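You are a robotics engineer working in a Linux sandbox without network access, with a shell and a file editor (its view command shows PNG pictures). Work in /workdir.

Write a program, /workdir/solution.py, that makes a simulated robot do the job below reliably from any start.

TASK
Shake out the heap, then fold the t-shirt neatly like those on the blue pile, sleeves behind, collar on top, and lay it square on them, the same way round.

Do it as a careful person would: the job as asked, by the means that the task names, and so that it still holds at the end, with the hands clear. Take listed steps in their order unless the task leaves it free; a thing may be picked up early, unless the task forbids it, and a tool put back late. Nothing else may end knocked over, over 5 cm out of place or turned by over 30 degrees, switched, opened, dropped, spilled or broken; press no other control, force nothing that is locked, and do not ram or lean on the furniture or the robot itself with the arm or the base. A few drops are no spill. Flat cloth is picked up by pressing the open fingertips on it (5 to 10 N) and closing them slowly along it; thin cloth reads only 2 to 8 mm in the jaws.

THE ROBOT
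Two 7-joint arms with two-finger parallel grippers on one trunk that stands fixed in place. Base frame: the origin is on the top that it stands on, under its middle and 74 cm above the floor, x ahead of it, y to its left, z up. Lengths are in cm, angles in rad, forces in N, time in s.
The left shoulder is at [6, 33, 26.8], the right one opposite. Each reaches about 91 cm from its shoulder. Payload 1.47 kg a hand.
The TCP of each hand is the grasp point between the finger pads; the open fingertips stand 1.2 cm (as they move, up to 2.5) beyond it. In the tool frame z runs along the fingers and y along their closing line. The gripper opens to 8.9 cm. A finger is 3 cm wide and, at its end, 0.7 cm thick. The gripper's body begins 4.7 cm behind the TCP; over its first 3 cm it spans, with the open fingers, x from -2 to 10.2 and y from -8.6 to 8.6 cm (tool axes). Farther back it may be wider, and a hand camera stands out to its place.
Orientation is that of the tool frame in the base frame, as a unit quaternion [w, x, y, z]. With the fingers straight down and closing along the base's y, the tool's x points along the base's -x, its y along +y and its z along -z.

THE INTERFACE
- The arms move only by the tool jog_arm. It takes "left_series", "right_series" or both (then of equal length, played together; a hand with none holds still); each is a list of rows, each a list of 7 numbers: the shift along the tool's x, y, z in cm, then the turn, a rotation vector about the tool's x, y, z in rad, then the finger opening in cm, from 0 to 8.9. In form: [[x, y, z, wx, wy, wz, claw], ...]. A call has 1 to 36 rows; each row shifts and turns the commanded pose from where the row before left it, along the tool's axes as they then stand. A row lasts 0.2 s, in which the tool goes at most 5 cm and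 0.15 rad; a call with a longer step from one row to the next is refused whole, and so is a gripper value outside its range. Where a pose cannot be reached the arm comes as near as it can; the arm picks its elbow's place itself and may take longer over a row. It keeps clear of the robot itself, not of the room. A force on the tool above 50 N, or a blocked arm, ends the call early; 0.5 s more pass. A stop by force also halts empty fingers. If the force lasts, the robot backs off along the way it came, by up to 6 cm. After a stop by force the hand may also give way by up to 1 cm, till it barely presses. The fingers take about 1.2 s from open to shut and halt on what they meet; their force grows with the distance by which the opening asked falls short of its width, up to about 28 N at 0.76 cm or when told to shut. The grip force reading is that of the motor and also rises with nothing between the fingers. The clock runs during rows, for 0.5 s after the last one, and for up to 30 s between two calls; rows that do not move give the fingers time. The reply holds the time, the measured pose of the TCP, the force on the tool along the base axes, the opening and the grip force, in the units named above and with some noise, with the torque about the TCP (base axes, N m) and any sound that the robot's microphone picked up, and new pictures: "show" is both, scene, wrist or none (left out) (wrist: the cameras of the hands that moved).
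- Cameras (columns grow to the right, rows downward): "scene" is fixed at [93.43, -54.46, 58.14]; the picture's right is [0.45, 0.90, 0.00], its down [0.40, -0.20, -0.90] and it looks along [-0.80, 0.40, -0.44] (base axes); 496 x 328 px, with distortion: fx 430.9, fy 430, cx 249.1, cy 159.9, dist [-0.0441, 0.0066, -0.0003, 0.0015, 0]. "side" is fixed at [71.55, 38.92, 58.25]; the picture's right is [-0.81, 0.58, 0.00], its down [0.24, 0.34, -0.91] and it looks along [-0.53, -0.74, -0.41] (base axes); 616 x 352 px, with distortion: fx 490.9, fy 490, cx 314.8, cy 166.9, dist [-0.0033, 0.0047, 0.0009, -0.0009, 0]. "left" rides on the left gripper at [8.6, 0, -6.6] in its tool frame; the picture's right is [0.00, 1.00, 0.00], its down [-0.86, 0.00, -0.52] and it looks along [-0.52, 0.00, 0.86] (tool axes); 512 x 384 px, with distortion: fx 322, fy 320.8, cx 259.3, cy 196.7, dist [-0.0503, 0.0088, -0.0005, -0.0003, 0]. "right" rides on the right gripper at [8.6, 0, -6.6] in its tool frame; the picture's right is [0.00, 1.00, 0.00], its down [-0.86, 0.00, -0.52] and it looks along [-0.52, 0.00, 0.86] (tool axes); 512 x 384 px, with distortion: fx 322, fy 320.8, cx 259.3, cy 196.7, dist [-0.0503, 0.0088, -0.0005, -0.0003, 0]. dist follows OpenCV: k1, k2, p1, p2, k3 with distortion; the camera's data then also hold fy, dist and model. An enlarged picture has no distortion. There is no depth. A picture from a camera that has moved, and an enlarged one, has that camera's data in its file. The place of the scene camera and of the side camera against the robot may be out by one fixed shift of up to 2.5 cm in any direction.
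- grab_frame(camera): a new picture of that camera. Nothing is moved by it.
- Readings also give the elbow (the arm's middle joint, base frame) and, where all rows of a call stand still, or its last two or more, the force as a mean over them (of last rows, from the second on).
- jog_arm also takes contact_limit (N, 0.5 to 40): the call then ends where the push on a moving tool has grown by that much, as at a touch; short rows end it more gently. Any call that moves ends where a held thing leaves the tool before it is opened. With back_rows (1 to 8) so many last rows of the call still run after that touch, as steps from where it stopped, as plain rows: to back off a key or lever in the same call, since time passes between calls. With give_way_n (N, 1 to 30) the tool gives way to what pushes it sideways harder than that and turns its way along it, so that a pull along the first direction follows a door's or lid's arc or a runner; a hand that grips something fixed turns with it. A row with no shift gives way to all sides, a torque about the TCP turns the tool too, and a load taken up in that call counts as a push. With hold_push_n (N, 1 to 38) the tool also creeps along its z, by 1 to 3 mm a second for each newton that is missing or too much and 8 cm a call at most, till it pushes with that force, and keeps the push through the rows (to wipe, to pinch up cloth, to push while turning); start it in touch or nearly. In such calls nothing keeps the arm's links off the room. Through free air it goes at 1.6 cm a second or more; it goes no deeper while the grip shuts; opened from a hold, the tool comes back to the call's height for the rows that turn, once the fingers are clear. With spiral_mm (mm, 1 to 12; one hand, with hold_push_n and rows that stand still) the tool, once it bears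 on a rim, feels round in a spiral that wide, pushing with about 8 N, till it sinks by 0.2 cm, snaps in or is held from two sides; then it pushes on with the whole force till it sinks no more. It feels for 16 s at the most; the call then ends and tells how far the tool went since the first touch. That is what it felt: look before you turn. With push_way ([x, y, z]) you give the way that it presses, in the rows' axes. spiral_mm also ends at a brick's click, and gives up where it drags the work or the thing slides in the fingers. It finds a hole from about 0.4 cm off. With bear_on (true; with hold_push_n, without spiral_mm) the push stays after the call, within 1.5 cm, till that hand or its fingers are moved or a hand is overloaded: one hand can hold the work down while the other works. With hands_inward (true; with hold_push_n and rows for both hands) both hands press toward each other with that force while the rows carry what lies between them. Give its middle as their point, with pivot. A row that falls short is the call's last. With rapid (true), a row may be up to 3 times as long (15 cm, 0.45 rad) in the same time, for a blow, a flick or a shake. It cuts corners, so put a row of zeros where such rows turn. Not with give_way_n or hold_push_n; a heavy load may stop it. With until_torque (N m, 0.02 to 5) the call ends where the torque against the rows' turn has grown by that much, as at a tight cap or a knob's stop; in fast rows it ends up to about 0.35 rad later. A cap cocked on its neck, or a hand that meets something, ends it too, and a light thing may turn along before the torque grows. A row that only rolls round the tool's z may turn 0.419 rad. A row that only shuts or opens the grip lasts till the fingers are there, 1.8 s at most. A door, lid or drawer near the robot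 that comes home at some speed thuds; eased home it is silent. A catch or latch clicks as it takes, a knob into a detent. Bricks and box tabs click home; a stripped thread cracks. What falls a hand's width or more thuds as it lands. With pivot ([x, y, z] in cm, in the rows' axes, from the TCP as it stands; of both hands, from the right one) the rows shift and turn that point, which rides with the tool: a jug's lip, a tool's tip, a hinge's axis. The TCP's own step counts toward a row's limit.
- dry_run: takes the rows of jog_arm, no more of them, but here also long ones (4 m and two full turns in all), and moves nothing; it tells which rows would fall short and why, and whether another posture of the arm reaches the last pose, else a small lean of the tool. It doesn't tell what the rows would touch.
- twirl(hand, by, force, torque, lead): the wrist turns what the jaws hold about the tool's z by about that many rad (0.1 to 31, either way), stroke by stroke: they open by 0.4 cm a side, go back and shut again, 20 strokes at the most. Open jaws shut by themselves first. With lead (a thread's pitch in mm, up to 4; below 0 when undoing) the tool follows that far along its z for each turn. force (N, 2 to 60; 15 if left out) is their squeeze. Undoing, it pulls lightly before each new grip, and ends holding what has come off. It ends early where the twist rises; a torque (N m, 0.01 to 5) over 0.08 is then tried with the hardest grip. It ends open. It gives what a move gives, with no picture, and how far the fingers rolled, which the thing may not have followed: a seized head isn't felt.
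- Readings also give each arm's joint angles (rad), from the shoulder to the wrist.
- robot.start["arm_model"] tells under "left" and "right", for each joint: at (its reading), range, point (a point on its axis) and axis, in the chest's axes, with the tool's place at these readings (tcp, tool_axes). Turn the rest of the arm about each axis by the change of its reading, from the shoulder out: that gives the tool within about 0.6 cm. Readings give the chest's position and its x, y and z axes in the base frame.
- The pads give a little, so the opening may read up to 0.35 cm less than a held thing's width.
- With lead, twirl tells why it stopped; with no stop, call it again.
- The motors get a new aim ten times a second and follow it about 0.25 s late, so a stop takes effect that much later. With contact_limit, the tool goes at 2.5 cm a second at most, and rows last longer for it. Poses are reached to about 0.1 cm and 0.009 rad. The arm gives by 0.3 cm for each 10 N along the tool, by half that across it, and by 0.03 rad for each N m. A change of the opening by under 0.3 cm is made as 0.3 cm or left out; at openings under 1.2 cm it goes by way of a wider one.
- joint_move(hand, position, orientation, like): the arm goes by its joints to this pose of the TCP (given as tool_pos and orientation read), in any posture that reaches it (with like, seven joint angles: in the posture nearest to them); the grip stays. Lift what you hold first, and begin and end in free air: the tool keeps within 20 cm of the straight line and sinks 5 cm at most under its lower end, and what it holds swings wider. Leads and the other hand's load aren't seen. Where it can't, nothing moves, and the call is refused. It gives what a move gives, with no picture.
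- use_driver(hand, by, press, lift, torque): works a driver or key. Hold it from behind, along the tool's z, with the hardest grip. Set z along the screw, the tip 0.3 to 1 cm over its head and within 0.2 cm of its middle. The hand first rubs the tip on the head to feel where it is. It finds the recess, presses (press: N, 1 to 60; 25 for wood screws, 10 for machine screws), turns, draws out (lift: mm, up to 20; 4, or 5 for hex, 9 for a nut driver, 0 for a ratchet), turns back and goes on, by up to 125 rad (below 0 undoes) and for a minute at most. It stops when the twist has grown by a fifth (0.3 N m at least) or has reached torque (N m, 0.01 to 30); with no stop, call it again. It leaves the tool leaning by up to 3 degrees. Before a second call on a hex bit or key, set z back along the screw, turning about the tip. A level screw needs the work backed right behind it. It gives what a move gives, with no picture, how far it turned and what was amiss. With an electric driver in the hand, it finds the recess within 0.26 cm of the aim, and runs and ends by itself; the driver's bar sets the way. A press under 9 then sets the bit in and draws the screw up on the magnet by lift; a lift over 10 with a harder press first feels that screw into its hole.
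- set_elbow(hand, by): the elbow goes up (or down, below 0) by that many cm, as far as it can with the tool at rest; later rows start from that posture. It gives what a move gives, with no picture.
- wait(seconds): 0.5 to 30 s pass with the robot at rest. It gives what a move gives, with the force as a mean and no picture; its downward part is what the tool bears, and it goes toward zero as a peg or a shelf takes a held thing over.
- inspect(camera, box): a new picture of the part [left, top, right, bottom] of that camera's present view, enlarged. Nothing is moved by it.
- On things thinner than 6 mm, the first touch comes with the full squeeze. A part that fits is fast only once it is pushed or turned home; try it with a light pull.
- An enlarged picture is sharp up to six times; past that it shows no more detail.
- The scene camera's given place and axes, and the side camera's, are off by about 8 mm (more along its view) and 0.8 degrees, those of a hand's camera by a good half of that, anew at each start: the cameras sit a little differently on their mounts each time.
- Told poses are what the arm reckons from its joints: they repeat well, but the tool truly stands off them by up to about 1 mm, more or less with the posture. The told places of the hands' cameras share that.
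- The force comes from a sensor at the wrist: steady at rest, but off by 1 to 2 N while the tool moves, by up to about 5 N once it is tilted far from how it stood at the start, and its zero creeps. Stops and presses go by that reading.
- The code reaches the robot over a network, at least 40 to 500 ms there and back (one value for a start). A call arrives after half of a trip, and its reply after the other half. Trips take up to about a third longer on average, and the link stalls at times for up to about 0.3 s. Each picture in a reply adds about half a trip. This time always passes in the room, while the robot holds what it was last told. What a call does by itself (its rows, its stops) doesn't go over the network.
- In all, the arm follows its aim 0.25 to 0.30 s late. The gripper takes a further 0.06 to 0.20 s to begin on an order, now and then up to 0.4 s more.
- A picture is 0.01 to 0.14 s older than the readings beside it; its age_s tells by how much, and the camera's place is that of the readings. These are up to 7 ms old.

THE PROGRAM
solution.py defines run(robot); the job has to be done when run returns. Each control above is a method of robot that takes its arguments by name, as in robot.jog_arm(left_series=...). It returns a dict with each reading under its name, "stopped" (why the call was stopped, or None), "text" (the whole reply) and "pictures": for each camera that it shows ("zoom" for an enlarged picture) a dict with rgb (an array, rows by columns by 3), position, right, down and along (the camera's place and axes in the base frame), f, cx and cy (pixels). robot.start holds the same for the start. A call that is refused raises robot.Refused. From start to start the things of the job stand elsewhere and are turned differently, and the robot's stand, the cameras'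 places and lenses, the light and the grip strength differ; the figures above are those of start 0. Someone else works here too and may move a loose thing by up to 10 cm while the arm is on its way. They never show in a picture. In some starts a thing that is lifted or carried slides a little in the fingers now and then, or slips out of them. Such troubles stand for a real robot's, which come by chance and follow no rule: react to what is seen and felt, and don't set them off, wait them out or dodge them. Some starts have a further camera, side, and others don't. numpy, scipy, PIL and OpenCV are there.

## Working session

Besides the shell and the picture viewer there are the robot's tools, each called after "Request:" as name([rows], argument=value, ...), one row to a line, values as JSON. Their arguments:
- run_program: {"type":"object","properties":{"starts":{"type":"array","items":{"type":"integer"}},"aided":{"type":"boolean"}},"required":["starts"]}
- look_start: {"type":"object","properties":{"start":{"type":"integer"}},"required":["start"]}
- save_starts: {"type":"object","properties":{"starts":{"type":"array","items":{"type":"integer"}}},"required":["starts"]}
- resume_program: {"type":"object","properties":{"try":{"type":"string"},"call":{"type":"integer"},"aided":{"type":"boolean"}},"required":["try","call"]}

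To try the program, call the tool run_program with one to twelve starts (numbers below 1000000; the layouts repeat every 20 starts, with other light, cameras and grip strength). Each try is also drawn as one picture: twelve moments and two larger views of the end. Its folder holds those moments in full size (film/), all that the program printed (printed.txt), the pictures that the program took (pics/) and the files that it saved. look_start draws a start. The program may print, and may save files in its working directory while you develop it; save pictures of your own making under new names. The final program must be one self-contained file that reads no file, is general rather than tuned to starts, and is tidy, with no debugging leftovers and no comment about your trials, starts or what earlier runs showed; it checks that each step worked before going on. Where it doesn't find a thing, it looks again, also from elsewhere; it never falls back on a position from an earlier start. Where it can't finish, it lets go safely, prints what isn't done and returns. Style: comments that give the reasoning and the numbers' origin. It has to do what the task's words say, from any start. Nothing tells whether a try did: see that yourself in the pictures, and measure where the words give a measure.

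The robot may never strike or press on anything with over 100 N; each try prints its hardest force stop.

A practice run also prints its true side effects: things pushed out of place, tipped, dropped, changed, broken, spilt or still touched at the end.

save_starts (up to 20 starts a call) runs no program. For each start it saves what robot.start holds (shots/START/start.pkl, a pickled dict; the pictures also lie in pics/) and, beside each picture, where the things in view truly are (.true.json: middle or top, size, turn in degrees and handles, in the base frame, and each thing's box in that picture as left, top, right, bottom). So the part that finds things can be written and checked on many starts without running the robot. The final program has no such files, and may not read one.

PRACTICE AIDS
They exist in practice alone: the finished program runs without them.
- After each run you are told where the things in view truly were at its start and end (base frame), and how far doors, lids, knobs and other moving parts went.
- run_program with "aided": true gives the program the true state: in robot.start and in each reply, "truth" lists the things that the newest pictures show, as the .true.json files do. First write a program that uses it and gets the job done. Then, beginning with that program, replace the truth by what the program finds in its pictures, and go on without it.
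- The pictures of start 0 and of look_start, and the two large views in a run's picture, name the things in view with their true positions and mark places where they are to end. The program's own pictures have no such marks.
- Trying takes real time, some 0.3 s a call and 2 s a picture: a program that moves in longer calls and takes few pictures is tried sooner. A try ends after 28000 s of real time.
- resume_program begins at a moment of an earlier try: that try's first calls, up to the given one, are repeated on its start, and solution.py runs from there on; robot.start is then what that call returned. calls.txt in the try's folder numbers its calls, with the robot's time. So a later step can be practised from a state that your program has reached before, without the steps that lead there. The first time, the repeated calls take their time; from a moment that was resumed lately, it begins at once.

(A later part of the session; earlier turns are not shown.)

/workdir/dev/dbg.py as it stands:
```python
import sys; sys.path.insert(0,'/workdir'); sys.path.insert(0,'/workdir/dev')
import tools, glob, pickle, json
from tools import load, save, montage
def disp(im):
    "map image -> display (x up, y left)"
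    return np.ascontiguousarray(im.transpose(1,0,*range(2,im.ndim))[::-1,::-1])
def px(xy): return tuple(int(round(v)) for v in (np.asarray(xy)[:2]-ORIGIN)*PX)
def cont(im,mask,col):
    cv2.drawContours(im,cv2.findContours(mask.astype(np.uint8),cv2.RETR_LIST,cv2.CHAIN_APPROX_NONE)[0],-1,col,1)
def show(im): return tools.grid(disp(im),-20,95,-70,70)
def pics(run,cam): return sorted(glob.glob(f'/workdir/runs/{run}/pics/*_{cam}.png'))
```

```bash
cd /workdir/dev; sed -n 262,310p m/4_job.py; cat m/3_plan.py
```

```text
        self.release([dropping])

    def take_partner(self, same_hand=False):
        """From a hold across the diagonal, takes the other sleeve to a sleeve, or the hem's other end to one of its
        ends: as a rule with the other hand. By the pattern that sleeve hangs 62 % of the span from the first, and
        that end 38 %; each hangs 37 to 52 deep and points a little away from the nearer hand."""
        span = self.hold_out()
        if self.grip[self.keeper] == "hem" and span > 68.5:
            # Only a sleeve's end is so far from the hem's.
            self.grip[OTHER[self.keeper]] = "sleeve"
        first = max(HANDS, key=lambda h: DEPTH[self.grip[h]])
        s, part, taker = SIDE[first], self.grip[first], first if same_hand else OTHER[first]
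        share, slant = (0.62, -s) if part == "sleeve" else (0.38, s)
        hands = {first: s * share * span, OTHER[first]: s * (1 - (1 - share) * span)}
        ends = {**hands, taker: 0}
        q = self.desk.for_corner(hands, ends, taker)
        self.lay_out(q, hands, ends, 52, 37, taker)
        if not self.take_corner(taker, part, q.beyond(3 * slant, 2), unit(q.beyond(0.3 * slant, -1) - q.neck), 24):
            raise Trouble("no corner came to lie apart")

    def find_hem(self, q):
        """The hem's place and a spot to pinch near each end. It is 48 long when flat, and bows a little when laid."""
        view = self.look("right", q.beyond(0, 4), 50, wrap(q.collar, np.pi))
        rim = near_edge(self.desk.shirt_in(view), q)
        hem = Place((rim[0] + rim[-1]) / 2, angle(rim[0] - rim[-1]) + np.pi / 2)
        length, bow = np.linalg.norm(rim[0] - rim[-1]), np.abs((rim - hem.neck) @ hem.up).max()
        if not 42 < length < 52 or bow > 4.5 or abs((hem.neck - q.neck) @ q.up) > 8:
            raise Trouble("the hem does not lie straight and as long as the t-shirt is wide")
        return hem, {h: self.edge_spot(h, rim[::s]) for h, s in SIDE.items()}

    def edge_spot(self, h, rim):
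        """The first place along the rim, from a finger's width off its corner, with bare table under both fingers."""
        for i in range(int(2.5 * PX), int(12 * PX)):
            along = angle(rim[i + int(5 * PX)] - rim[i - int(1.5 * PX)])
            spot = rim[i] + HEM_INSET * heading(along + SIDE[h] * np.pi / 2)
            if sample(self.desk.free, spot) > 3.0 and distance(h, spot) > 19:
                return spot, along
        raise Trouble("there is no level place to pinch the hem")

    def take_hem(self, span):
        """From both sleeves, under which the hem hangs level at 56, to the hem's ends. The left hand holds on till
        the hem has been seen to lie well. Gives how far the hands' middle is to the left of the hem's."""
        hands, ends = ({h: s * u for h, s in SIDE.items()} for u in ((span - 1) / 2, 17))
        q = self.desk.for_hem(hands, ends)
        self.lay_out(q, hands, ends, 57, 55, "right")
        hem, spots = self.find_hem(q)
        self.go({"left": self.pair(q, ends, LAID, 11)["left"], "v": 3.5})
        self.release(["left"])
        self.wish, self.wished = spots["left"][0], "hem"


# The t-shirt's pattern, as measured on it: u runs across from its middle, v from the hem to the back of the neck at
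# 64. The body is 48 wide and a sleeve ends at (35.5, 56). TOP_EDGE is the line of neck and shoulder.
NECK = 64.0
TOP_EDGE = [(0, 64.4), (4, 64.8), (7.3, 66.2), (9, 65.0), (11, 64.3), (14, 63.4), (17, 62.3), (20, 61.1)]
# Those on the pile are folded to 28 by 36. That puts the side folds at u = +-HALF and the cross fold at v = FOLD.
HALF = 14.2
FOLD = 29.8


def top_edge(half):
    u = np.arange(-half, half + 0.1, 0.5)
    return np.c_[u, np.interp(np.abs(u), *np.transpose(TOP_EDGE))]


def segment(a, b):
    return np.linspace(a, b, int(np.hypot(*np.subtract(a, b))) + 1)


# The outline of the pile's top face, which lies a little inside its rounded folds.
PILE = np.vstack([top_edge(13.0), segment((13.85, 62), (13.85, 32)), segment((12, 30.8), (-12, 30.8)),
                  segment((-13.85, 32), (-13.85, 62))])


class Place:
    """Where the pattern lies: the back of its neck, and the way from hem to collar. It may hold many at once.
    A place also serves as a track to lay cloth on: the cloth first touches at neck, and is drawn away from up."""

    def __init__(self, neck, collar):
        self.neck, self.collar = np.asarray(neck, float), collar
        self.up = heading(collar)
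        self.across = heading(collar - np.pi / 2)

    def __call__(self, u, v):
        return self.neck + u * self.across + (v - NECK) * self.up

    def of(self, points):
        return np.array([self(u, v) for u, v in points])

    def beyond(self, left, s):
        """The point s along the track, and so much to the robot's left of it."""
        return self(left * np.sign(self.across[..., 1:]), NECK - s)


def best_place(cost, xs, ys, collars):
    x, y, a = np.meshgrid(xs, ys, collars, indexing="ij")
    places = Place(np.c_[x.ravel(), y.ravel()], a.ravel())
    costs = cost(places)
    i = np.argmin(costs)
    return Place(places.neck[i], places.collar[i]), float(costs[i])


def fit(mask, unsure, points, guess, play, turn):
    """The place near guess at which the pattern's points lie best on the mask's border, and their mean miss.
    A point counts 2 at most, and 0.7 where the border cannot be seen: worse than a hit, better than a miss."""
    miss = np.where(unsure, 0.7, np.minimum(np.abs(depth_in(mask)), 2.0))
    steps = np.linspace(-1, 1, 21)
    for scale in (1.0, 0.15):
        guess, cost = best_place(lambda q: sample(miss, q.of(points)).mean(0), guess.neck[0] + scale * play * steps,
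                                 guess.neck[1] + scale * play * steps, guess.collar + scale * turn * steps)
    return guess, cost


def straight_edge(cloth, q):
    """The straight edge at which the cloth begins on the track q, as a place at its middle, and its half length."""
    u, s = np.arange(-32, 32.1, 0.5), np.arange(-12, 14, 0.1)
    covered = sample(cloth, q(u[:, None, None], NECK - s[:, None])) > 0.5
    begins = np.where(covered.any(1), s[covered.argmax(1)], 99.0)
    lines = [(a, b) for a in s[5::2] for b in np.arange(-0.25, 0.25, 0.01)]
    a, b = min(lines, key=lambda line: np.minimum(np.abs(begins - line[0] - line[1] * u), 1.0).sum())
    on_line = u[np.abs(begins - a - b * u) < 1.0]
    if len(on_line) < 20:
        raise Trouble("the cloth does not lie with a straight edge")
    middle = (on_line[0] + on_line[-1]) / 2
    return Place(q(middle, NECK - a - b * middle), q.collar - np.arctan(b)), (on_line[-1] - on_line[0]) / 2


def near_edge(cloth, q):
    """The outline where the track q begins, from the cloth's corner on the robot's left to that on its right."""
    parts = blobs(cloth & hull([q.beyond(u, s) for u in (-36, 36) for s in (-16, 18)]), 150)
    if not parts:
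        raise Trouble("the cloth did not land where it was laid")
    rim = outline(parts[0])
    left, right = (np.argmax(rim @ (q.beyond(s, -1) - q.neck)) for s in (1, -1))
    rim = np.roll(rim, -left, axis=0)
    right = (right - left) % len(rim)
    return max((rim[:right + 1], rim[right:][::-1]), key=lambda part: part.mean(0) @ q.up)


def neckline(view, q):
    """How far from its place in q the front's neckline lies, as (u, v); None if it does not show.

    The collar's seam is a thin dark arc that comes down to v = 56.8 on the front only. It is 3 to 5 % darker than
    the cloth beside it, the weave and soft creases under 1 %; three quarters of the arc must be over 1.6 %."""
    u, v = np.meshgrid(np.arange(-16, 16, 0.125), np.arange(48, 70, 0.125), indexing="ij")
    at = project(view.pic, lift3(q(u[..., None], v[..., None]), view.z)).astype(np.float32)
    light = np.log(cv2.remap(view.pic["rgb"][..., 2].astype(np.float32), at[..., 0], at[..., 1], cv2.INTER_LINEAR) + 5)
    dark = cv2.GaussianBlur(light, (0, 0), 6) - cv2.GaussianBlur(light, (0, 0), 1.5)
    du, dv, bend, x = np.meshgrid(np.arange(-4, 4.1, 0.25), np.arange(-4, 3.1, 0.25), np.arange(0.08, 0.135, 0.01),
                                  np.arange(-6, 6.1, 0.25), indexing="ij")
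    along = ndimage.map_coordinates(dark, [(x + du + 16) * 8, (56.8 + dv + bend * x * x - 48) * 8], order=1)
    clear = np.percentile(along, 25, axis=-1)
    best = np.unravel_index(np.argmax(clear), clear.shape)
    return np.array([du[best][0], dv[best][0]]) if clear[best] > 0.016 else None


# --------------------------------------------------------------------------------------------------- Planning

# How far along its track a t-shirt is drawn before a hand lets go: enough to bare a corner or the hem, and
# little enough to stay on the table.
LAID = 27.0


def short(have, want):
    return np.maximum(want - have, 0.0) ** 2


class Desk:
    """The table, the pile on it, and the best place for each step.

    The table is hardly larger than the t-shirt, so each step's place is sought anew. Its cost is the sum of the
    squares of all that it falls short by, in cm: of room for the cloth and of easy reach for the hands. The points
    that are tested are those of the pattern and of the step's own path."""

    def __init__(self, table, pile, top):
        # The trunk and the two arms stand on the table, on feet of these radii.
        stands = np.linalg.norm(GRID, axis=-1) < 5.5
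        for h in HANDS:
            stands |= distance(h, GRID) < 7.0
        self.table, self.pile, self.top = table, pile, top
        self.inside = depth_in(table)
        self.off_stands = -depth_in(stands)
        self.off_pile = -depth_in(hull(pile.of(PILE)))
        # The room round each point: on the bare table, and on any level face, the pile's top too.
        self.free = np.minimum(np.minimum(self.off_pile, self.inside + 0.5), self.off_stands - 3.0)
        self.level = np.maximum(self.free, -self.off_pile)

    def floor(self, p, margin=0.0):
        """The height of what lies under p, or within the margin of it."""
        return self.top if sample(self.off_pile, p) < margin else 0.0

    def pile_in(self, view):
        """Where the pile shows in this view, with its sides."""
        rim = self.pile.of(PILE)
        return grown(hull(np.vstack([view.shown_at(rim, 0.0), view.shown_at(rim, self.top)])), 1.5)

    def shirt_in(self, view):
        """The blue cloth that is not the pile."""
        parts = blobs(opened(view.blue & ~self.pile_in(view), 0.3), 15)
        return np.any(parts, 0) if parts else np.zeros_like(view.blue)

    def unsure(self, view):
        """Where the cloth's border in this view may be that of the pile, the picture or the table."""
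        return self.pile_in(view) | grown(~view.seen, 1.0) | (self.inside < 1.5)

    def near_hand(self):
        """The hand at the collar's end in the last lay. With the pile straight beside the left arm the right one
        reaches across under it; with the pile turned by over 20 degrees the arms work side by side."""
        return "right" if self.pile.up[1] < 0.35 else "left"

    def bare(self, p, room):
        """Cloth that is to be found and pinched needs bare table round it."""
        return short(sample(self.free, p), room)

    def borne(self, p):
        """Other cloth may lie on the pile, and hang a little over the table's edge."""
        return 0.3 * short(sample(self.inside, p), 0.0) + short(sample(self.off_stands, p), 2.0)

    @staticmethod
    def low(h, p, least=24.0, most=67.0):
        """On the table a hand stands upright from 24 to 67 off its shoulder, and is clear of the trunk beyond 22."""
        return (short(distance(h, p), least) + short(most, distance(h, p))
                + short(np.linalg.norm(p, axis=-1), 22.0) + short(p[..., 0], 16.0))

    def high(self, h, p, least=24.0, most=62.0):
        """A raised hand leans, so its wrist needs more room to the trunk. The left one also keeps from the lamp,
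        which reaches farther over it where the robot stands turned to the table, as the pile shows."""
        room = np.maximum(np.interp(self.pile.up[1], [0.1, 0.6], [28.0, 12.0]), 0.5 * p[..., 0] - 4.0)
        return 0.3 * (short(distance(h, p), least) + short(most, distance(h, p)) + 3 * short(p[..., 0], 17.0)
                      + 3 * short(np.linalg.norm(p, axis=-1), 26.0)
                      + (h == "left") * (0.5 * short(room, p[..., 1]) + short(distance(h, p), 27.0)))

    @staticmethod
    def choose(cost, middle, most):
        """The cheapest place before the robot whose way is within most degrees of middle."""
        return best_place(lambda q: cost(q) + 0.005 * (np.degrees(q.collar) - middle) ** 2, np.arange(0, 56.0),
                          np.arange(-45, 21.0), np.radians(np.arange(middle - most, middle + most + 1, 4)))[0]

    def for_tip(self, holder):
        """The track for one hand. Its fingers are to point along it, because the rest of the cloth hangs to the
        side that they point to, and so lands behind the lowest corner and not on it."""
        def cost(q):
            start, end = q.beyond(0, -4), q.beyond(SIDE[holder] * 17, 26)
            pointing = ((SHOULDER[holder][:2] - start) * q.up).sum(-1) / np.maximum(distance(holder, start), 1.0)
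            return (self.bare(q.neck, 13.0) + self.bare(q.beyond(0, 14), 8.0) + self.borne(end)
                    + self.low(OTHER[holder], q.neck, 28, 58) + self.high(holder, start, 28, 56)
                    + self.high(holder, end, 30, 66) + 400 * short(pointing, 0.45)
                    + 3 * short(start[:, 0], 30.0) + short(-q.neck[:, 1], 4.0))
        return self.choose(cost, 180, 40)

    def for_holding(self):
        """Where both hands can draw apart by the t-shirt's whole diagonal."""
        def cost(q):
            return short(q.neck[:, 0], 30.0) + self.high("left", q.beyond(46, 0), 0) + sum(
                self.high(h, q.beyond(s * 38, 0), 28, 46) + 0.3 * self.bare(q.beyond(s * 13, 0), 8.0)
                for h, s in SIDE.items())
        return self.choose(cost, 180, 16)

    def laying(self, q, hands, ends, dropping):
        """The cost of a lay with both hands, which start at hands and end at ends to the left of the track."""
        cost = self.borne(q.beyond(0, 18))
        for h in HANDS:
            cost = cost + self.high(h, q.beyond(hands[h], -3), 20) + 0.5 * self.high(h, q.beyond(hands[h], 16), 20, 72)
            if h in dropping:
                end = q.beyond(ends[h], LAID)
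                cost = cost + self.low(h, end) + 0.5 * short(sample(self.inside, end), 6.0)
            else:
                cost = cost + self.high(h, q.beyond(ends[h], LAID - 2), 20, 72)
        return cost

    def for_corner(self, hands, ends, taker):
        def cost(q):
            return (self.bare(q.neck, 11.0) + self.bare(q.beyond(0, 8), 8.0)
                    + short(sample(self.off_pile, q.neck), 12.0) + sum(self.low(h, q.neck, 26, 62) for h in HANDS)
                    + self.laying(q, hands, ends, [taker]))
        return self.choose(cost, 180, 32)

    def for_hem(self, hands, ends):
        def cost(q):
            # The hem lands up to 3 along the track and 3 aside, and is pinched 3 farther on.
            return (self.laying(q, hands, ends, HANDS) + self.bare(q.neck, 10.0)
                    + 8 * short(sample(self.off_pile, q.beyond(18, 6)), 7.5)
                    + sum(3 * self.bare(q.beyond(s * 21, 2), 6.0) + 2 * self.low(h, q.beyond(s * 21, 0))
                          + self.borne(q.beyond(s * 21, 16)) for h, s in SIDE.items()))
        return self.choose(cost, 180, 28)

    def for_fold_line(self):
        def cost(q):
            total = 0.0
            for h, s in SIDE.items():
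                spot = q.beyond(s * 19, NECK - FOLD)
                total = (total + 3 * short(sample(self.level, spot), 5.0) + self.low(h, spot)
                         + self.high(h, q.beyond(s * 22, 16), 19) + self.low(h, q.beyond(s * 22, NECK - 4), 24, 72)
                         + self.borne(q.beyond(s * 22, 18))
                         + 0.1 * short(sample(self.inside, q.beyond(s * 15, NECK)), -5.0))
            return total
        return self.choose(cost, 180, 48)

    def for_cross_fold(self):
        """Beside the pile and nearly the same way round, with the line of the outer side fold on the bare table."""
        near = self.near_hand()

        def cost(q):
            a, b = q(-HALF, 56), q(-HALF, FOLD + 2)
            total = (self.bare(a, 8.0) + self.bare(b, 8.0) + self.low(near, a, 26) + self.low(OTHER[near], b, 26)
                     + sum(self.bare(q(u, v), 3.0) for u, v in ((-20, FOLD), (0, FOLD), (14, 63)))
                     + self.borne(q(0, 68)))
            for h, s in SIDE.items():
                total = (total + 0.4 * self.high(h, q(s * 21, 66), 20) + self.low(h, q(s * 21, FOLD - 3), 24, 70)
                         + self.borne(q(s * 24, 60)) + self.borne(q(s * 24, FOLD)) + 0.3 * self.borne(q(s * 33, 52)))
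            return total
        return self.choose(cost, np.clip(np.degrees(self.pile.collar) % 360, 150, 210), 20)
```

```bash
cd /workdir/dev; cat m/2_see.py; cat tail.py; cat inj.py; cat mk
```

```text
# ----------------------------------------------------------------------------------------------------- Seeing

# All masks and maps lie on one grid over the table, 4 cells to the cm, which covers what the arms reach.
PX = 4.0
ORIGIN = np.array([-20.0, -70.0])
GRID = np.stack(np.meshgrid(ORIGIN[0] + np.arange(460) / PX, ORIGIN[1] + np.arange(560) / PX), -1)


def project(pic, P):
    """The pixels at which points appear, by OpenCV's lens model. Far outside the picture that model folds back."""
    d = np.asarray(P, float) - pic["position"]
    depth = np.maximum(d @ pic["along"], 1e-3)
    x, y = np.clip(d @ pic["right"] / depth, -1.6, 1.6), np.clip(d @ pic["down"] / depth, -1.6, 1.6)
    k1, k2, p1, p2, k3 = pic.get("dist", np.zeros(5))
    r2 = x * x + y * y
    g = 1 + r2 * (k1 + r2 * (k2 + r2 * k3))
    return np.stack([pic["cx"] + pic["f"] * (x * g + 2 * p1 * x * y + p2 * (r2 + 2 * x * x)),
                     pic["cy"] + pic.get("fy", pic["f"]) * (y * g + p1 * (r2 + 2 * y * y) + 2 * p2 * x * y)], -1)


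def disc(radius):
    n = 2 * int(round(radius * PX)) + 1
    return cv2.getStructuringElement(cv2.MORPH_ELLIPSE, (n, n))


def opened(mask, radius):
    return cv2.morphologyEx(mask.astype(np.uint8), cv2.MORPH_OPEN, disc(radius)) > 0


def grown(mask, radius):
    return cv2.dilate(mask.astype(np.uint8), disc(radius)) > 0


def depth_in(mask):
    """The distance to the mask's border, positive inside."""
    m = mask.astype(np.uint8)
    return (cv2.distanceTransform(m, cv2.DIST_L2, 5) - cv2.distanceTransform(1 - m, cv2.DIST_L2, 5)) / PX


def sample(field, xy):
    ij = (np.asarray(xy, float)[..., :2] - ORIGIN) * PX
    values = ndimage.map_coordinates(field.astype(np.float32), ij.reshape(-1, 2).T[::-1], order=1, mode="nearest")
    return values.reshape(ij.shape[:-1])


def blobs(mask, least):
    """The mask's parts of at least that many square cm, the largest first."""
    n, labels, stats, _ = cv2.connectedComponentsWithStats(mask.astype(np.uint8))
    order = sorted(range(1, n), key=lambda i: -stats[i, 4])
    return [ndimage.binary_fill_holes(labels == i) for i in order if stats[i, 4] >= least * PX * PX]


def outline(mask):
    found, _ = cv2.findContours(mask.astype(np.uint8), cv2.RETR_EXTERNAL, cv2.CHAIN_APPROX_NONE)
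    return max(found, key=cv2.contourArea)[:, 0] / PX + ORIGIN


def hull(points):
    mask = np.zeros(GRID.shape[:2], np.uint8)
    corners = cv2.convexHull(np.asarray(points, np.float32))[:, 0]
    cv2.fillPoly(mask, [np.round((corners - ORIGIN) * PX * 16).astype(np.int32)], 1, shift=4)
    return mask > 0


class TopView:
    """A hand camera's picture, redrawn on the grid for things at height z.

    The tint is blue less red, over the brightness, so it hardly depends on the light: about 0.3 for the cloth,
    0 for the table and -0.25 for the floor. The limits lie between these, with room for a colour cast."""

    def __init__(self, pic, z):
        self.pic, self.z = pic, z
        rgb = pic["rgb"]
        c = cv2.GaussianBlur(rgb.astype(np.float32), (0, 0), 0.7)
        # The open fingers hide part of the picture: two boxes in the tool frame, and 14 pixels round them.
        clear = np.ones(rgb.shape[:2], np.uint8)
        for side in (1, -1):
            box = np.array([(a, side * b, d) for a in (-1.5, 1.5) for b in (4.45, 7.0) for d in (-3.5, 1.2)]) - CAM_AT
            ahead = box @ [-np.sin(CAM_TILT), 0, np.cos(CAM_TILT)]
            below = box @ [-np.cos(CAM_TILT), 0, -np.sin(CAM_TILT)]
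            finger = np.c_[pic["cx"] + pic["f"] * box[:, 1] / ahead, pic["cy"] + pic["f"] * below / ahead]
            cv2.fillConvexPoly(clear, cv2.convexHull(finger.astype(np.int32)), 0)
        clear = cv2.erode(clear, np.ones((29, 29), np.uint8))
        uv = project(pic, lift3(GRID, z)).astype(np.float32)
        self.rgb, self.tint, clear = (cv2.remap(image, uv[..., 0], uv[..., 1], cv2.INTER_LINEAR) for image in
                                      (rgb, (c[..., 2] - c[..., 0]) / (c.sum(-1) + 30), clear.astype(np.float32)))
        self.seen = clear > 0.99
        self.blue = (self.tint > 0.11) & self.seen

    def shown_at(self, xy, z):
        """Where a point at another height appears in this view."""
        eye = self.pic["position"]
        return eye[:2] + (xy - eye[:2]) * (eye[2] - self.z) / (eye[2] - z)


def table_top(views):
    """The table, or None: it is pale and colourless, or covered with blue cloth, where the floor is brown."""
    pale = np.any([v.seen & ((v.tint > -0.085) & (v.rgb.max(-1) > 110) | v.blue) for v in views], 0)
    floor = np.any([v.seen & (v.tint < -0.11) for v in views], 0)
    tops = blobs(opened(pale & ~floor, 1.5), 1000)
    return hull(outline(tops[0])) if tops else None


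def tip_way(mask, tip):
    """The way that a corner points, from the last 6 cm of it."""
    return unit(tip - GRID[mask & (np.linalg.norm(GRID - tip, axis=-1) < 6)].mean(0))


def tips(mask):
    """The points of the outline that stick out of the cloth's bulk, the farthest first. A sleeve is under 12 wide
    where it ends, so a disc of radius 6 does not enter it."""
    bulk = opened(mask, min(6.0, 0.7 * depth_in(mask).max()))
    rim = outline(mask)
    out = -sample(depth_in(bulk), rim)
    peaks = np.flatnonzero(out == ndimage.maximum_filter1d(out, int(12 * PX), mode="wrap"))
    return rim[peaks[np.argsort(-out[peaks])]]


import time, traceback, builtins, os
_w0 = time.time(); _job = [None]
def say(*a):
    j = _job[0]; r = j.last
    with open("log.txt", "a") as f:
        builtins.print("[t %.1f w %.0f]" % (r["t"], time.time() - _w0), *a, "|", *["%s %s o%.2f" % (h[0], np.round(j.pos(h)).astype(int).tolist(), r[h + "_opening"]) for h in HANDS], "q3", *[round(r[h + "_joint angles"][2], 1) for h in HANDS], file=f)
def print(*a):
    s = " ".join(map(str, a))
    for x, y in (("The hands hold the t-shirt", "span"), (" apart.", ""), ("this went wrong", "Starting again"), ("The cross fold lies", "crossed"), ("from the hem; the shoulders are", "miss"), (" off their line.", ""), ("The collar lies", "collar"), ("from the pile's; the edges are within", "out")):
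        s = s.replace(x, y)
    if s.startswith("The pile lies"):
        d = _job[0].desk; return say("pile", np.round(d.pile(0, 49), 1), round(np.degrees(d.pile.collar) - 90, 1), round(d.top, 2))
    say(s)
_init = Job.__init__
def _in(self, robot):
    _job[0] = self; _init(self, robot)
Job.__init__ = _in
def _snap(self, h):
    r = self.robot.grab_frame(camera=h)
    for t in r.get("truth", []):
        if t["name"] == "blue t-shirt":
            say("T", h[0], t["own_corners"], t["neck"], t["lies_open"], t["top_z"], "C", t["corners"])
    return r["pictures"][h]
Arms.snap = _snap
_pinch = Job.pinch
def _pn(self, spots, part, *a, **k):
    out = _pinch(self, spots, part, *a, **k); say("pinched", part, *["%s %.2f" % (h[0], self.last[h + "_opening"]) for h in spots]); return out
Job.pinch = _pn
_neck = neckline
def neckline(view, q):
    out = _neck(view, q)
    if q is _job[0].desk.pile: say("final", out)
    return out
_go = Arms.go
def _capped(self, *a, **k):
    if self.last["t"] > CAP: raise RuntimeError("dev time cap")
    return _go(self, *a, **k)
Arms.go = _capped
CAP = 340
_run = run
def run(robot):
    try:
        _run(robot)
    except Exception:
        say("CRASH", "cap" if _job[0].last["t"] > CAP else traceback.format_exc()[-700:])

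CAP = 640
import pickle
KEYS = {0: [46.23, -2.25, 27.6, 41.04, -49.9, 37.29], 1: [45.05, 10.35, 27.52, 38.28, -26.0, 30.05], 2: [38.15, 9.07, 30.18, 34.8, -17.94, 32.76], 3: [36.82, 13.23, 30.8, 34.56, -18.45, 33.9], 4: [45.38, -9.03, 28.09, 44.21, -46.36, 28.48], 5: [37.19, 12.31, 38.14, 38.83, -25.17, 31.78], 6: [44.72, 12.04, 27.7, 38.47, -25.63, 34.85], 7: [36.55, 14.25, 31.68, 41.46, -20.56, 28.88], 8: [38.62, 6.38, 33.09, 41.0, -21.45, 28.67], 9: [31.93, -2.9, 38.55, 38.02, -51.55, 29.82], 10: [37.07, 12.6, 33.78, 42.25, -25.8, 31.89], 11: [37.02, 12.73, 31.6, 40.73, -22.01, 27.94], 12: [38.2, 8.7, 38.29, 34.87, -17.8, 35.87], 13: [37.35, 11.74, 32.82, 41.4, -20.59, 31.15], 14: [46.19, -2.53, 31.47, 33.95, -47.9, 36.93], 15: [38.33, 8.21, 29.73, 38.07, -26.18, 34.53], 16: [38.17, 8.67, 34.39, 32.75, -21.53, 37.2], 17: [38.68, -6.13, 30.31, 32.71, -48.8, 38.55], 18: [36.62, 13.82, 34.05, 39.35, -24.18, 30.24], 19: [37.68, 10.63, 35.66, 35.1, -17.34, 33.64]}
_case = [None]; _n = {}
def once(k, n=1):
    _n[k] = _n.get(k, 0) + 1; return _n[k] <= n
_run2 = run
def run(robot):
    p = np.array(robot.start["left_tool_pos"] + robot.start["right_tool_pos"])
    _case[0] = min(KEYS, key=lambda k: np.linalg.norm(p - KEYS[k])); _run2(robot)
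_pn2 = Job.pinch
def _pn3(self, spots, part, *a, **k):
    if _case[0] in HEM and part == "hem" and len(spots) == 2 and once("hem", 2):
        say("INJECT hem"); return False
    return _pn2(self, spots, part, *a, **k)
Job.pinch = _pn3
_ts = Job.take_side
def _ts2(self, q):
    if _case[0] in CROSS and once("cross"):
        self.look("left", q(-4, 51), 52, self.view_yaw, 0.5); raise Trouble("INJECT cross")
    return _ts(self, q)
Job.take_side = _ts2
_ln = Job.lies_neatly
def _ln2(self):
    out = _ln(self)
    return False if _case[0] in FINAL and once("final", 2) else out
Job.lies_neatly = _ln2
_sh = Arms.shake
def _sh2(self, hands, **k):
    _sh(self, hands, **k); _n["shake"] = _n.get("shake", 0) + 1
    n, who = SLIP.get(_case[0], (0, ()))
    if n == _n["shake"]:
        self.go({**{h: to(claw=4.0) for h in who}, "n": 8}); self.go({**{h: to(claw=0.0) for h in who}, "n": 5}); raise Trouble("INJECT slip")
Arms.shake = _sh2
HEM, CROSS, FINAL, SLIP = (17,), (12, 9), (19,), {6: (3, ("left",)), 1: (5, HANDS)}
#!/bin/bash
cd /workdir/dev; cat m/*.py > main.py; cat main.py "$@" > ../solution.py
```

```bash
cd /workdir; for s in 17 12 9 19 6 1; do echo "== $s"; grep -v "^$" runs/034_start$s/printed.txt | cut -c1-170 | head -60; done
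```

```text
== 17
== 12
== 9
== 19
== 6
== 1
```

```bash
cd /workdir; cat tl2.py; python3 tl2.py 034 17 12 9 19 6 1 | cut -c1-220
```

```text
import sys,re,ast,numpy as np
run=sys.argv[1]; N=['H0','H1','S0','S1','N']
for s in sys.argv[2:]:
    print('==',s); C=None; out=[]
    for l in open(f'runs/{run}_start{s}/log.txt'):
        m=re.match(r'\[t ([\d.]+) w \d+\] (.*?) \| l (\[.*?\]) o(\S+) r (\[.*?\]) o(\S+) q3 (\S+) (\S+)',l)
        if not m: continue
        t,x=float(m[1]),m[2]; P={'l':np.array(ast.literal_eval(m[3])),'r':np.array(ast.literal_eval(m[5]))}; O={'l':float(m[4]),'r':float(m[6])}
        near=lambda p:' '.join('%s%.0f'%(N[i],d) for d,i in sorted((np.linalg.norm(c-p),i) for i,c in enumerate(C))[:2] if d<16) or '-'
        if x.startswith('T '):
            g=re.match(r'T (\w) (\[\[.*?\]\]) (\[.*?\])',x); C=np.array(ast.literal_eval(g[2])+[ast.literal_eval(g[3])])
            held=[f'{h}:{near(P[h])}' for h in 'lr' if O[h]<1.5]
            if held: out.append('(%s)'%' '.join(held))
        elif x.startswith('pinched'):
            w=x.split(); out.append('\n  %.0f %s '%(t,w[1])+' '.join(f'{h} {o} @{P[h][:2].tolist()} {near(np.r_[P[h][:2],1])}' for h,o in zip(w[2::2],w[3::2])))
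        elif x.startswith('span'): out.append(x)
        elif 'again' in x: out.append('\n  !! %.0f '%t+x.split(': ')[1][:40])
    print(*out)
== 17

  38 sleeve l 0.61 @[36, -20] S03 H012 (l:S03) 
  66 hem r 0.57 @[37, -14] H03 span 76.2 (l:S03) 
  108 sleeve r 0.46 @[28, -17] S11 H114 span 62.8 (l:S03) 
  !! 149 the fingers did not catch the hem. 
  182 hem l 0.46 @[27, 10] H13 (l:H14) 
  213 body r 0.34 @[29, -14] S110 S012 span 71.6 (r:-) 
  !! 250 no corner came to lie (r:-) 
  285 hem l 0.34 @[38, -9] H13 span 76.2 (r:-) 
  333 sleeve l 0.34 @[27, -21] H01 S011 span 60.7 (l:H02) 
  !! 362 the hem does not lie straight and as lon (l:H02) 
  394 hem r 0.49 @[41, -24] N4 S18 (r:N8) 
  426 body l 0.27 @[41, -13] H13 H05 span 67.2 (r:N8) 
  469 hem l 0.61 @[35, -24] S12 S012 span 44.5 
  510 body l 3.99 @[43, 10] - 
  517 body l 0.11 @[43, 10] - 
  531 body r 3.99 @[44, -31] S05 S110 
  540 body r 3.99 @[44, -30] S06 S110 
  !! 540 the fingers did not catch the fold's lin 
  !! 545 the cloth slipped out of the fingers. 
  575 sleeve l 0.42 @[33, 9] H05 (l:H08) 
  604 hem r 0.65 @[40, -24] N4 S08 span 69.9 (l:H09)
== 12

  40 sleeve l 0.60 @[54, 0] S02 H013 (l:S03) 
  68 hem r 0.44 @[33, -8] H02 S115 span 71.3 (l:S03) 
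  109 sleeve r 0.56 @[32, -20] S12 H112 span 65.1 (l:S03) 
  157 hem l 0.32 @[39, 7] H15 r 0.36 @[41, -33] H04 span 45.8 
  196 body r 0.36 @[44, -35] H06 
  213 body l 0.28 @[44, 6] H110 N15 
  !! 246 INJECT cross. 
  273 sleeve r 0.36 @[39, -28] S13 H015 (r:S13) 
  304 hem l 0.88 @[34, -22] H13 S05 span 65.1 (r:S14) 
  347 sleeve l 0.32 @[28, -17] H02 span 52.3 
  !! 360 the hands do not hold the two ends of th (r:S13) 
  397 body l 0.64 @[25, -9] S015 span 63.2 (r:S14) 
  445 hem l 0.64 @[32, -7] H02 N8 span 44.0 
  482 body r 4.00 @[43, -34] - 
  492 body r 4.00 @[43, -34] - 
  !! 492 the fingers did not catch the fold's lin (l:H04 N8) (l:H04 N8) (l:H05 N8) 
  546 body r 0.60 @[40, -12] H12 S111 
  !! 566 the left arm fell short of its aim. 
  !! 587 the left arm fell short of its aim. 
  !! 607 the left arm fell short of its aim. 
  !! 627 the left arm fell short of its aim.
== 9

  33 sleeve l 0.60 @[46, -25] S02 H012 (l:S03) 
  65 hem r 0.60 @[31, -16] H02 span 75.3 (l:S03) 
  107 sleeve r 0.36 @[28, -19] S12 H116 span 65.3 (l:S03) 
  153 hem l 0.39 @[31, 6] H14 r 0.39 @[35, -32] H03 span 42.1 
  190 body r 0.33 @[46, -25] S112 
  206 body l 0.36 @[41, 15] H112 
  !! 240 INJECT cross. 
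  268 sleeve r 0.39 @[30, -37] S110 H015 (r:S111) 
  303 hem l 0.45 @[37, -21] S02 H17 span 63.3 (r:S112) 
  346 sleeve l 0.60 @[21, -9] H11 span 62.8 (l:H15) 
  !! 376 the cloth did not land where it was laid (l:H16) 
  411 hem r 0.48 @[43, -31] S13 N8 span 76.3 (l:H16) 
  453 sleeve r 0.36 @[29, -24] N6 span 63.6 (l:H17) 
  !! 482 the cloth did not land where it was laid 
  !! 487 the left arm fell short of its aim. 
  !! 490 the left arm fell short of its aim. 
  !! 491 the left arm fell short of its aim. 
  !! 493 the left arm fell short of its aim. 
  !! 495 the left arm fell short of its aim. 
  !! 497 the left arm fell short of its aim. 
  !! 498 the left arm fell short of its aim.
== 19

  33 sleeve l 0.64 @[40, 4] S03 H013 (l:S04) 
  61 hem r 0.48 @[35, -7] H02 H115 span 75.9 (l:S04) 
  105 sleeve r 0.48 @[27, -19] S11 H116 span 65.8 (l:S03) 
  160 hem l 0.36 @[35, 8] H14 r 0.36 @[34, -33] H03 span 45.1 
  197 body r 0.28 @[42, -30] H011 S116 
  213 body l 0.28 @[42, 10] H19 
  !! 244 the shoulders do not lie flat. 
  269 sleeve r 0.39 @[35, -24] S15 H08 (r:S15) 
  300 hem l 0.67 @[33, -18] H17 H012 span 53.1 (r:S13) 
  349 sleeve l 0.39 @[23, -11] H04 span 55.0 
  !! 362 the hands do not hold the two ends of th (r:S15) 
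  396 body l 0.39 @[27, -16] H110 S011 span 60.6 (r:S14) 
  443 hem l 0.36 @[29, -1] H01 span 54.1 
  !! 456 the hands do not hold the two ends of th 
  !! 478 the left arm fell short of its aim. 
  !! 496 the left arm fell short of its aim. 
  !! 514 the left arm fell short of its aim. 
  !! 532 the left arm fell short of its aim. 
  !! 550 the left arm fell short of its aim. 
  !! 569 the left arm fell short of its aim. 
  !! 587 the left arm fell short of its aim.
== 6

  38 sleeve l 0.68 @[44, 2] S02 H012 (l:S03) 
  72 hem r 0.48 @[33, -7] H02 span 75.8 (l:S02) 
  117 sleeve r 0.52 @[28, -16] S12 H115 span 64.1 
  !! 138 INJECT slip. (r:S12) 
  181 hem l 0.68 @[34, -19] H16 span 69.9 (r:S12) 
  234 sleeve l 0.48 @[26, -5] S02 H011 span 69.5 (l:S03) 
  286 hem l 0.40 @[35, 2] H15 r 0.44 @[39, -37] H04 S116 span 43.4 
  322 body l 0.36 @[42, 10] H111 
  335 body r 0.32 @[42, -30] H012 
  390 body r 0.76 @[33, -10] S113 H014 l 0.64 @[55, -12] -
== 1

  41 sleeve l 0.47 @[53, 3] S02 H013 (l:S03) 
  73 hem r 0.52 @[30, -13] H03 span 76.9 (l:S03) 
  119 sleeve r 0.31 @[29, -20] S12 H114 span 63.7 (l:S03) 
  176 hem l 0.39 @[37, 7] H15 r 0.36 @[37, -32] H05 span 44.1 
  213 body l 0.39 @[42, 10] H18 
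  230 body r 0.31 @[42, -30] H010 
  !! 246 INJECT slip. 
  290 sleeve l 0.36 @[25, 13] S06 H111 (l:S011) 
  326 hem r 0.44 @[44, -10] S14 H07 
  !! 337 the cloth slipped out of the fingers. (r:-) 
  372 body l 0.47 @[39, -15] S02 H19 span 62.5 (r:-) 
  422 hem l 0.47 @[31, -19] S115 span 38.5 
  462 body l 4.00 @[41, 11] N11 H114 
  472 body l 4.00 @[41, 11] N11 H114 
  !! 472 the fingers did not catch the fold's lin (r:-) 
  508 body l 0.31 @[42, -25] S03 H18 (l:S04) 
  543 hem r 0.65 @[31, -27] H012 H116 span 66.6 (r:H015) 
  !! 579 no corner came to lie (r:H014) 
  619 body l 0.68 @[49, -18] N3 H16 span 45.1
```

```bash
cd /workdir/dev; cat cf.py | head -40; python3 cf.py 034:19 034:12 034:9 034:6 2>&1 | tail; grep -h "crossed" ../runs/02[67]_start*/log.txt ../runs/034_start*/log.txt | cut -c1-60
```

```text
exec(open('/workdir/dev/sn.py').read().split("if __name__")[0])
exec(open('/workdir/dev/pk.py').read().split("ims=[]")[0].split('\n',1)[1])
# cf.py RUN:S ... : the crossed t-shirt in its own frame
ims=[];labs=[]
for arg in sys.argv[1:]:
    run,s=arg.split(':'); pile,top=pile_of(run,s)
    log=open(f'/workdir/runs/{run}_start{s}/log.txt').read()
    T=[float(m[1]) for m in re.finditer(r'\[t ([\d.]+) w \d+\] crossed',log)]
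    t=T[-1]
    tt,f,C=[x for x in snaps(run,s) if abs(x[0]-t)<0.3][0]; p=load(f)
    view=TopView(p,0.5); desk=Desk(np.ones(GRID.shape[:2],bool),pile,top); cloth=desk.shirt_in(view)
    C=np.array(C); H0,H1=C[0,:2],C[1,:2]; neck=C[4,:2]
    q=Place(neck,angle(H1-H0)+np.pi/2)
    if (neck-GRID[cloth].mean(0))@q.up<0: q=Place(neck,q.collar+np.pi)
    crease,half=straight_edge(cloth,Place(q(0,FOLD),q.collar-np.pi))
    guess=Place(q.neck,crease.collar+np.pi)
    q,miss=fit(cloth,desk.unsure(view),top_edge(14.0),guess,5.0,0.05)
    q2,miss2=fit(cloth,desk.unsure(view),top_edge(19.0),guess,5.0,0.15)
    fo=[NECK-(crease.neck-q(u,NECK))@crease.up for u in(-HALF,HALF)]
    loc=lambda p:np.round([(p[:2]-q.neck)@q.across,(p[:2]-q.neck)@q.up+NECK],1)
    print(arg,'skew q %.1f free %.1f'%(np.degrees(wrap(q.collar-crease.collar-np.pi)),np.degrees(wrap(q2.collar-crease.collar-np.pi))),'fold',np.round(fo,1),'neckline',neckline(view,q),'true neck',loc(C[4]),'H',loc(C[0]),loc(C[1]),'to pile',round(np.degrees(wrap(pile.collar-q.collar))))
    u,v=np.meshgrid(np.arange(-40,40,0.125),np.arange(72,22,-0.125))
    at=project(p,lift3(q(u[...,None],v[...,None]),0.5)).astype(np.float32)
    im=cv2.remap(p['rgb'],at[...,0],at[...,1],cv2.INTER_CUBIC); im=np.clip((im.astype(float)-30)*1.35,0,255).astype(np.uint8)
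    P=lambda a:np.round(np.c_[(a[:,0]+40)*8,(72-a[:,1])*8]).astype(np.int32)
    cv2.polylines(im,[P(PILE)],True,(255,255,0),1)
    for c in (C[0],C[1],C[4]): cv2.circle(im,tuple(map(int,P(loc(c)[None])[0])),3,(255,0,0),-1)
    ims.append(im); labs.append(arg)
save('/workdir/v/o.jpg',montage(ims,2,(640,400),labs))
034:19 skew q 1.7 free 9.5 fold [30.9 30. ] neckline [-2.5  -0.75] true neck [-5.2 65.3] H [-22.9  56. ] [18.7 61.3] to pile 4
Traceback (most recent call last):
  File "/workdir/dev/cf.py", line 9, in <module>
    t=T[-1]
      ~^^^^
IndexError: list index out of range
[t 249.6 w 1628] crossed 28.9 miss 0.30 | l [37, -9, 42] o8.
[t 253.9 w 1748] crossed 29.6 miss 0.33 | l [37, -8, 42] o8.
[t 261.3 w 1684] crossed 29.2 miss 0.44 | l [36, -17, 42] o8
[t 246.4 w 1625] crossed 31.6 miss 0.40 | l [36, -8, 42] o8.
[t 258.9 w 1652] crossed 31.6 miss 0.33 | l [36, -9, 42] o8.
[t 248.3 w 1747] crossed 29.1 miss 0.38 | l [33, -14, 42] o8
[t 245.0 w 1559] crossed 28.9 miss 0.33 | l [33, -10, 42] o8
[t 268.0 w 1683] crossed 29.2 miss 0.46 | l [33, -15, 42] o8
[t 247.2 w 1612] crossed 30.3 miss 0.35 | l [34, -8, 42] o8.
[t 251.9 w 1788] crossed 28.9 miss 0.29 | l [30, -13, 42] o8
[t 247.6 w 1589] crossed 30.4 miss 0.34 | l [34, -9, 42] o8.
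[t 244.1 w 1626] crossed 30.7 miss 0.82 | l [34, -8, 42] o8.
[t 370.5 w 2646] crossed 31.1 miss 0.49 | l [34, -8, 42] o8.
```

View /workdir/v/o.jpg

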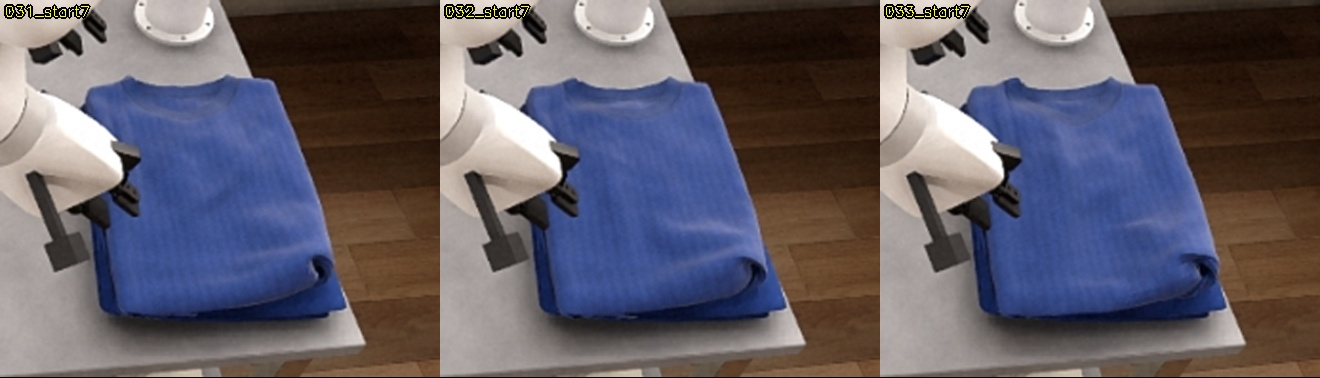

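```bash
cd /workdir/dev; python3 cf.py 034:19 034:6 2>&1 | tail; ls ../runs | grep -E "^02[67]"; grep -E "pinched|span|crossed" ../runs/034_start19/log.txt | head -12 | cut -c1-150;  grep -E " T " ../runs/034_start19/log.txt | sed -n 8,13p | cut -c1-250
```

```text
034:19 skew q 1.7 free 9.5 fold [30.9 30. ] neckline [-2.5  -0.75] true neck [-5.2 65.3] H [-22.9  56. ] [18.7 61.3] to pile 4
034:6 skew q -3.3 free -4.0 fold [30.4 32.1] neckline [0.25 0.5 ] true neck [ 0.6 64.6] H [-27.4  58.6] [15.9 65.4] to pile 8
026_start10
026_start13
026_start14
026_start16
026_start3
026_start4
027_start11
027_start14
027_start17
027_start18
027_start4
027_start7
[t 32.6 w 60] pinched sleeve l 0.64 | l [40, 4, 3] o0.64 r [36, -53, 42] o8.88 q3 -0.8 -0.7
[t 60.6 w 273] pinched hem r 0.48 | l [60, 3, 43] o0.53 r [35, -7, 3] o0.48 q3 -0.7 0.4
[t 75.0 w 396] span 75.9 | l [33, 18, 68] o0.53 r [33, -58, 68] o0.39 q3 -0.4 -0.6
[t 105.4 w 683] pinched sleeve r 0.48 | l [60, 23, 18] o0.39 r [27, -19, 3] o0.48 q3 -2.0 -0.0
[t 117.2 w 795] span 65.8 | l [33, 13, 68] o0.39 r [33, -53, 68] o0.45 q3 -2.7 -0.5
[t 159.5 w 1067] pinched hem l 0.36 r 0.36 | l [35, 8, 3] o0.36 r [34, -33, 3] o0.36 q3 0.1 -1.5
[t 166.8 w 1125] span 45.1 | l [33, 3, 68] o0.36 r [33, -42, 68] o0.36 q3 0.1 -0.4
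[t 197.0 w 1335] pinched body r 0.28 | l [66, 12, 8] o0.36 r [42, -30, 3] o0.28 q3 -0.0 -1.8
[t 212.7 w 1454] pinched body l 0.28 | l [42, 10, 3] o0.28 r [42, -30, 3] o0.28 q3 0.2 -1.8
[t 244.1 w 1626] crossed 30.7 miss 0.82 | l [34, -8, 42] o8.85 r [36, -53, 42] o8.88 q3 0.6 -0.7
[t 269.3 w 1694] pinched sleeve r 0.39 | l [52, 22, 36] o8.85 r [35, -24, 3] o0.39 q3 -0.8 0.9
[t 300.0 w 1963] pinched hem l 0.67 | l [33, -18, 3] o0.67 r [60, -34, 43] o0.39 q3 -0.2 0.1
[t 240.9 w 1622] T l [[30.0, -17.6, 0.1], [27.2, 24.3, 5.0], [31.6, 25.9, 5.5], [35.9, -19.5, 2.3]] [21.8, 0.6, 0.4] 0.45 7.1 C [[56.9, 22.7, 5.8], [27.5, 25.5, 5.4], [28.1, -19.3, 1.1], [55.1, -21.8, 1.4]] | l [41, 25, 42] o8.85 r [36, -53, 42] o8.8
[t 244.1 w 1626] T l [[30.0, -17.6, 0.1], [27.2, 24.3, 5.0], [31.6, 25.9, 5.5], [35.9, -19.5, 2.3]] [21.8, 0.6, 0.4] 0.45 7.1 C [[56.9, 22.7, 5.8], [27.5, 25.5, 5.4], [28.1, -19.3, 1.1], [55.1, -21.8, 1.4]] | l [34, -8, 42] o8.85 r [36, -53, 42] o8.8
[t 252.1 w 1634] T l [[30.0, -17.6, 0.1], [27.2, 24.3, 5.0], [31.6, 25.9, 5.5], [35.9, -19.5, 2.3]] [21.8, 0.6, 0.4] 0.45 7.1 C [[56.9, 22.7, 5.8], [27.5, 25.5, 5.4], [28.1, -19.3, 1.1], [55.1, -21.8, 1.4]] | l [43, 8, 52] o8.85 r [40, -30, 56] o8.88
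[t 252.1 w 1635] T r [[30.0, -17.6, 0.1], [27.2, 24.3, 5.0], [31.6, 25.9, 5.5], [35.9, -19.5, 2.3]] [21.8, 0.6, 0.4] 0.45 7.1 C [[56.9, 22.7, 5.8], [27.5, 25.5, 5.4], [28.1, -19.3, 1.1], [55.1, -21.8, 1.4]] | l [43, 8, 52] o8.85 r [40, -30, 56] o8.88
[t 257.2 w 1641] T r [[30.0, -17.6, 0.1], [27.2, 24.3, 5.0], [31.6, 25.9, 5.5], [35.9, -19.5, 2.3]] [21.8, 0.6, 0.4] 0.45 7.1 C [[56.9, 22.7, 5.8], [27.5, 25.5, 5.4], [28.1, -19.3, 1.1], [55.1, -21.8, 1.4]] | l [52, 22, 36] o8.85 r [34, -18, 42] o8.8
[t 290.1 w 1878] T l [[44.0, -14.2, 1.1], [39.8, -17.2, 0.1], [46.5, -25.2, 0.1], [55.6, -35.1, 41.1]] [60.9, -36.2, 11.9] 0.18 42.8 C [[62.0, -37.3, 4.9], [49.4, -5.6, 0.6], [31.1, -15.6, 3.4], [55.4, -38.0, 38.7]] | l [32, -13, 36] o8.85 r [60, -34
```

View /workdir/v/o.jpg

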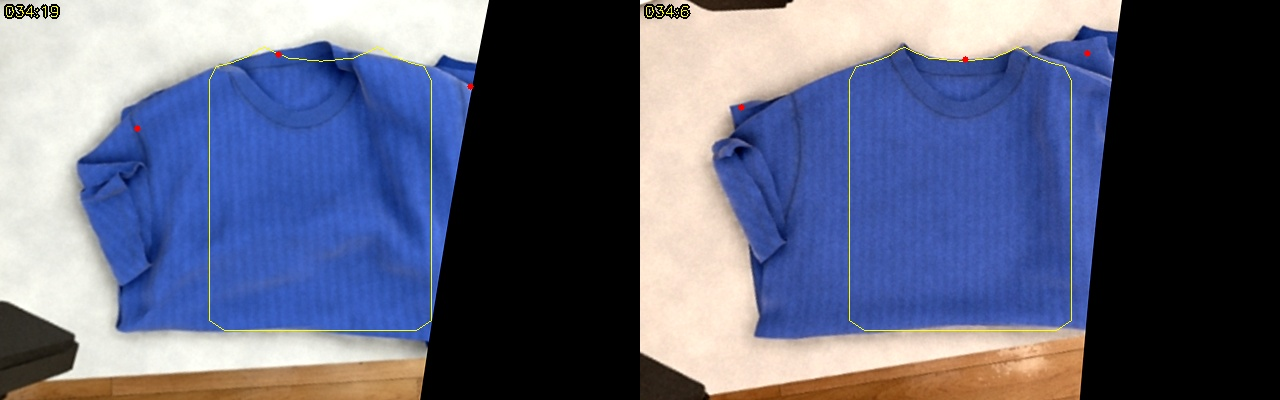

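```bash
cd /workdir/dev; cat sn.py; for s in 12 19 9 6 17 1; do echo $s $(grep -E "\] T " ../runs/034_start$s/log.txt | sed -E 's/^\[t ([0-9.]+) w [0-9]+\] T (.).*/\1\2/'); done
```

```text
exec(open('/workdir/dev/main.py').read()); exec(open('/workdir/dev/dbg.py').read())
import re,ast
def snaps(run,s):
    F=sorted(pics(f'{run}_start{s}','left')+pics(f'{run}_start{s}','right'))[2:]; out=[]
    for l in open(f'/workdir/runs/{run}_start{s}/log.txt'):
        m=re.match(r'\[t ([\d.]+) w \d+\] T (\w) (\[\[.*?\]\]) (\[.*?\]) .*\| l (\[.*?\]) o(\S+) r (\[.*?\]) o(\S+)',l)
        if m: out.append((float(m[1]),m[2],np.array(ast.literal_eval(m[3])+[ast.literal_eval(m[4])])))
    res=[];k=0
    for t,h,C in out:
        while k<len(F) and not F[k].split('_')[-1].startswith(h): k+=1
        res.append((t,F[k],C)); k+=1
    return res
def marked(f,C):
    p=load(f); im=p['rgb'].copy()
    for n,c in zip(['H0','H1','S0','S1','N'],C):
        uv=project(p,c).astype(int); cv2.circle(im,tuple(map(int,uv)),4,(255,0,0),-1); cv2.putText(im,n,(int(uv[0])+5,int(uv[1])),0,.6,(255,255,0),2)
    return im
if __name__=='__main__':
    cols,w,run=int(sys.argv[1]),int(sys.argv[2]),sys.argv[3]; ims=[];labs=[]
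    for a in sys.argv[4:]:
        s,ts=a.split(':'); S=snaps(run,s)
        for t in ts.split(','):
            lo,hi=(map(float,t.split('-')) if '-' in t else (float(t)-1.1,float(t)+1.1))
            for tt,f,C in S:
                if lo<=tt<=hi: ims.append(marked(f,C)); labs.append(f'{s} t{tt:.0f}')
    save('/workdir/v/o.jpg',montage(ims,cols,(w,w*3//4),labs))
12 9.2l 9.2r 12.2l 26.1l 59.6r 100.1r 139.4r 241.7l 245.8l 255.8l 255.8r 261.8r 293.3l 336.3l 381.6l 430.6l 514.3r 515.9r 531.6r
19 9.1l 9.1r 11.8l 23.8l 52.1r 92.4r 134.6r 240.9l 244.1l 252.1l 252.1r 257.2r 290.1l 329.5l 385.4l 431.9l
9 8.5l 8.5r 10.9l 23.4l 51.5r 98.5r 136.7r 236.9l 239.5l 247.2l 247.2r 253.0r 287.4l 335.1l 375.9r 397.0r 443.8r 481.9r
6 9.8l 9.8r 13.6l 27.7l 60.7r 107.1r 165.2l 216.6l 266.3r 366.3l 370.5l 416.2l 420.5l
17 8.8l 8.8r 11.8l 24.4l 57.2r 99.0r 139.8r 148.8r 157.3l 157.3r 161.9l 203.6r 250.3l 272.9l 322.1l 362.4r 383.6r 413.9l 459.1l 555.4l 555.4r 560.2l 594.3r 635.1r
1 9.9l 9.9r 13.8l 30.4l 61.9r 108.5r 150.6r 257.6l 257.6r 264.5l 311.4r 361.5l 409.6l 497.1l 530.7r 579.3l 604.4l
```

```bash
cd /workdir/dev; python3 sn.py 4 400 034 12:59.6,293.3,381.6 19:52.1,290.1,385.4 9:51.5,287.4,397 6:60.7,165.2 17:203.6
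```

```text
(no output)
```

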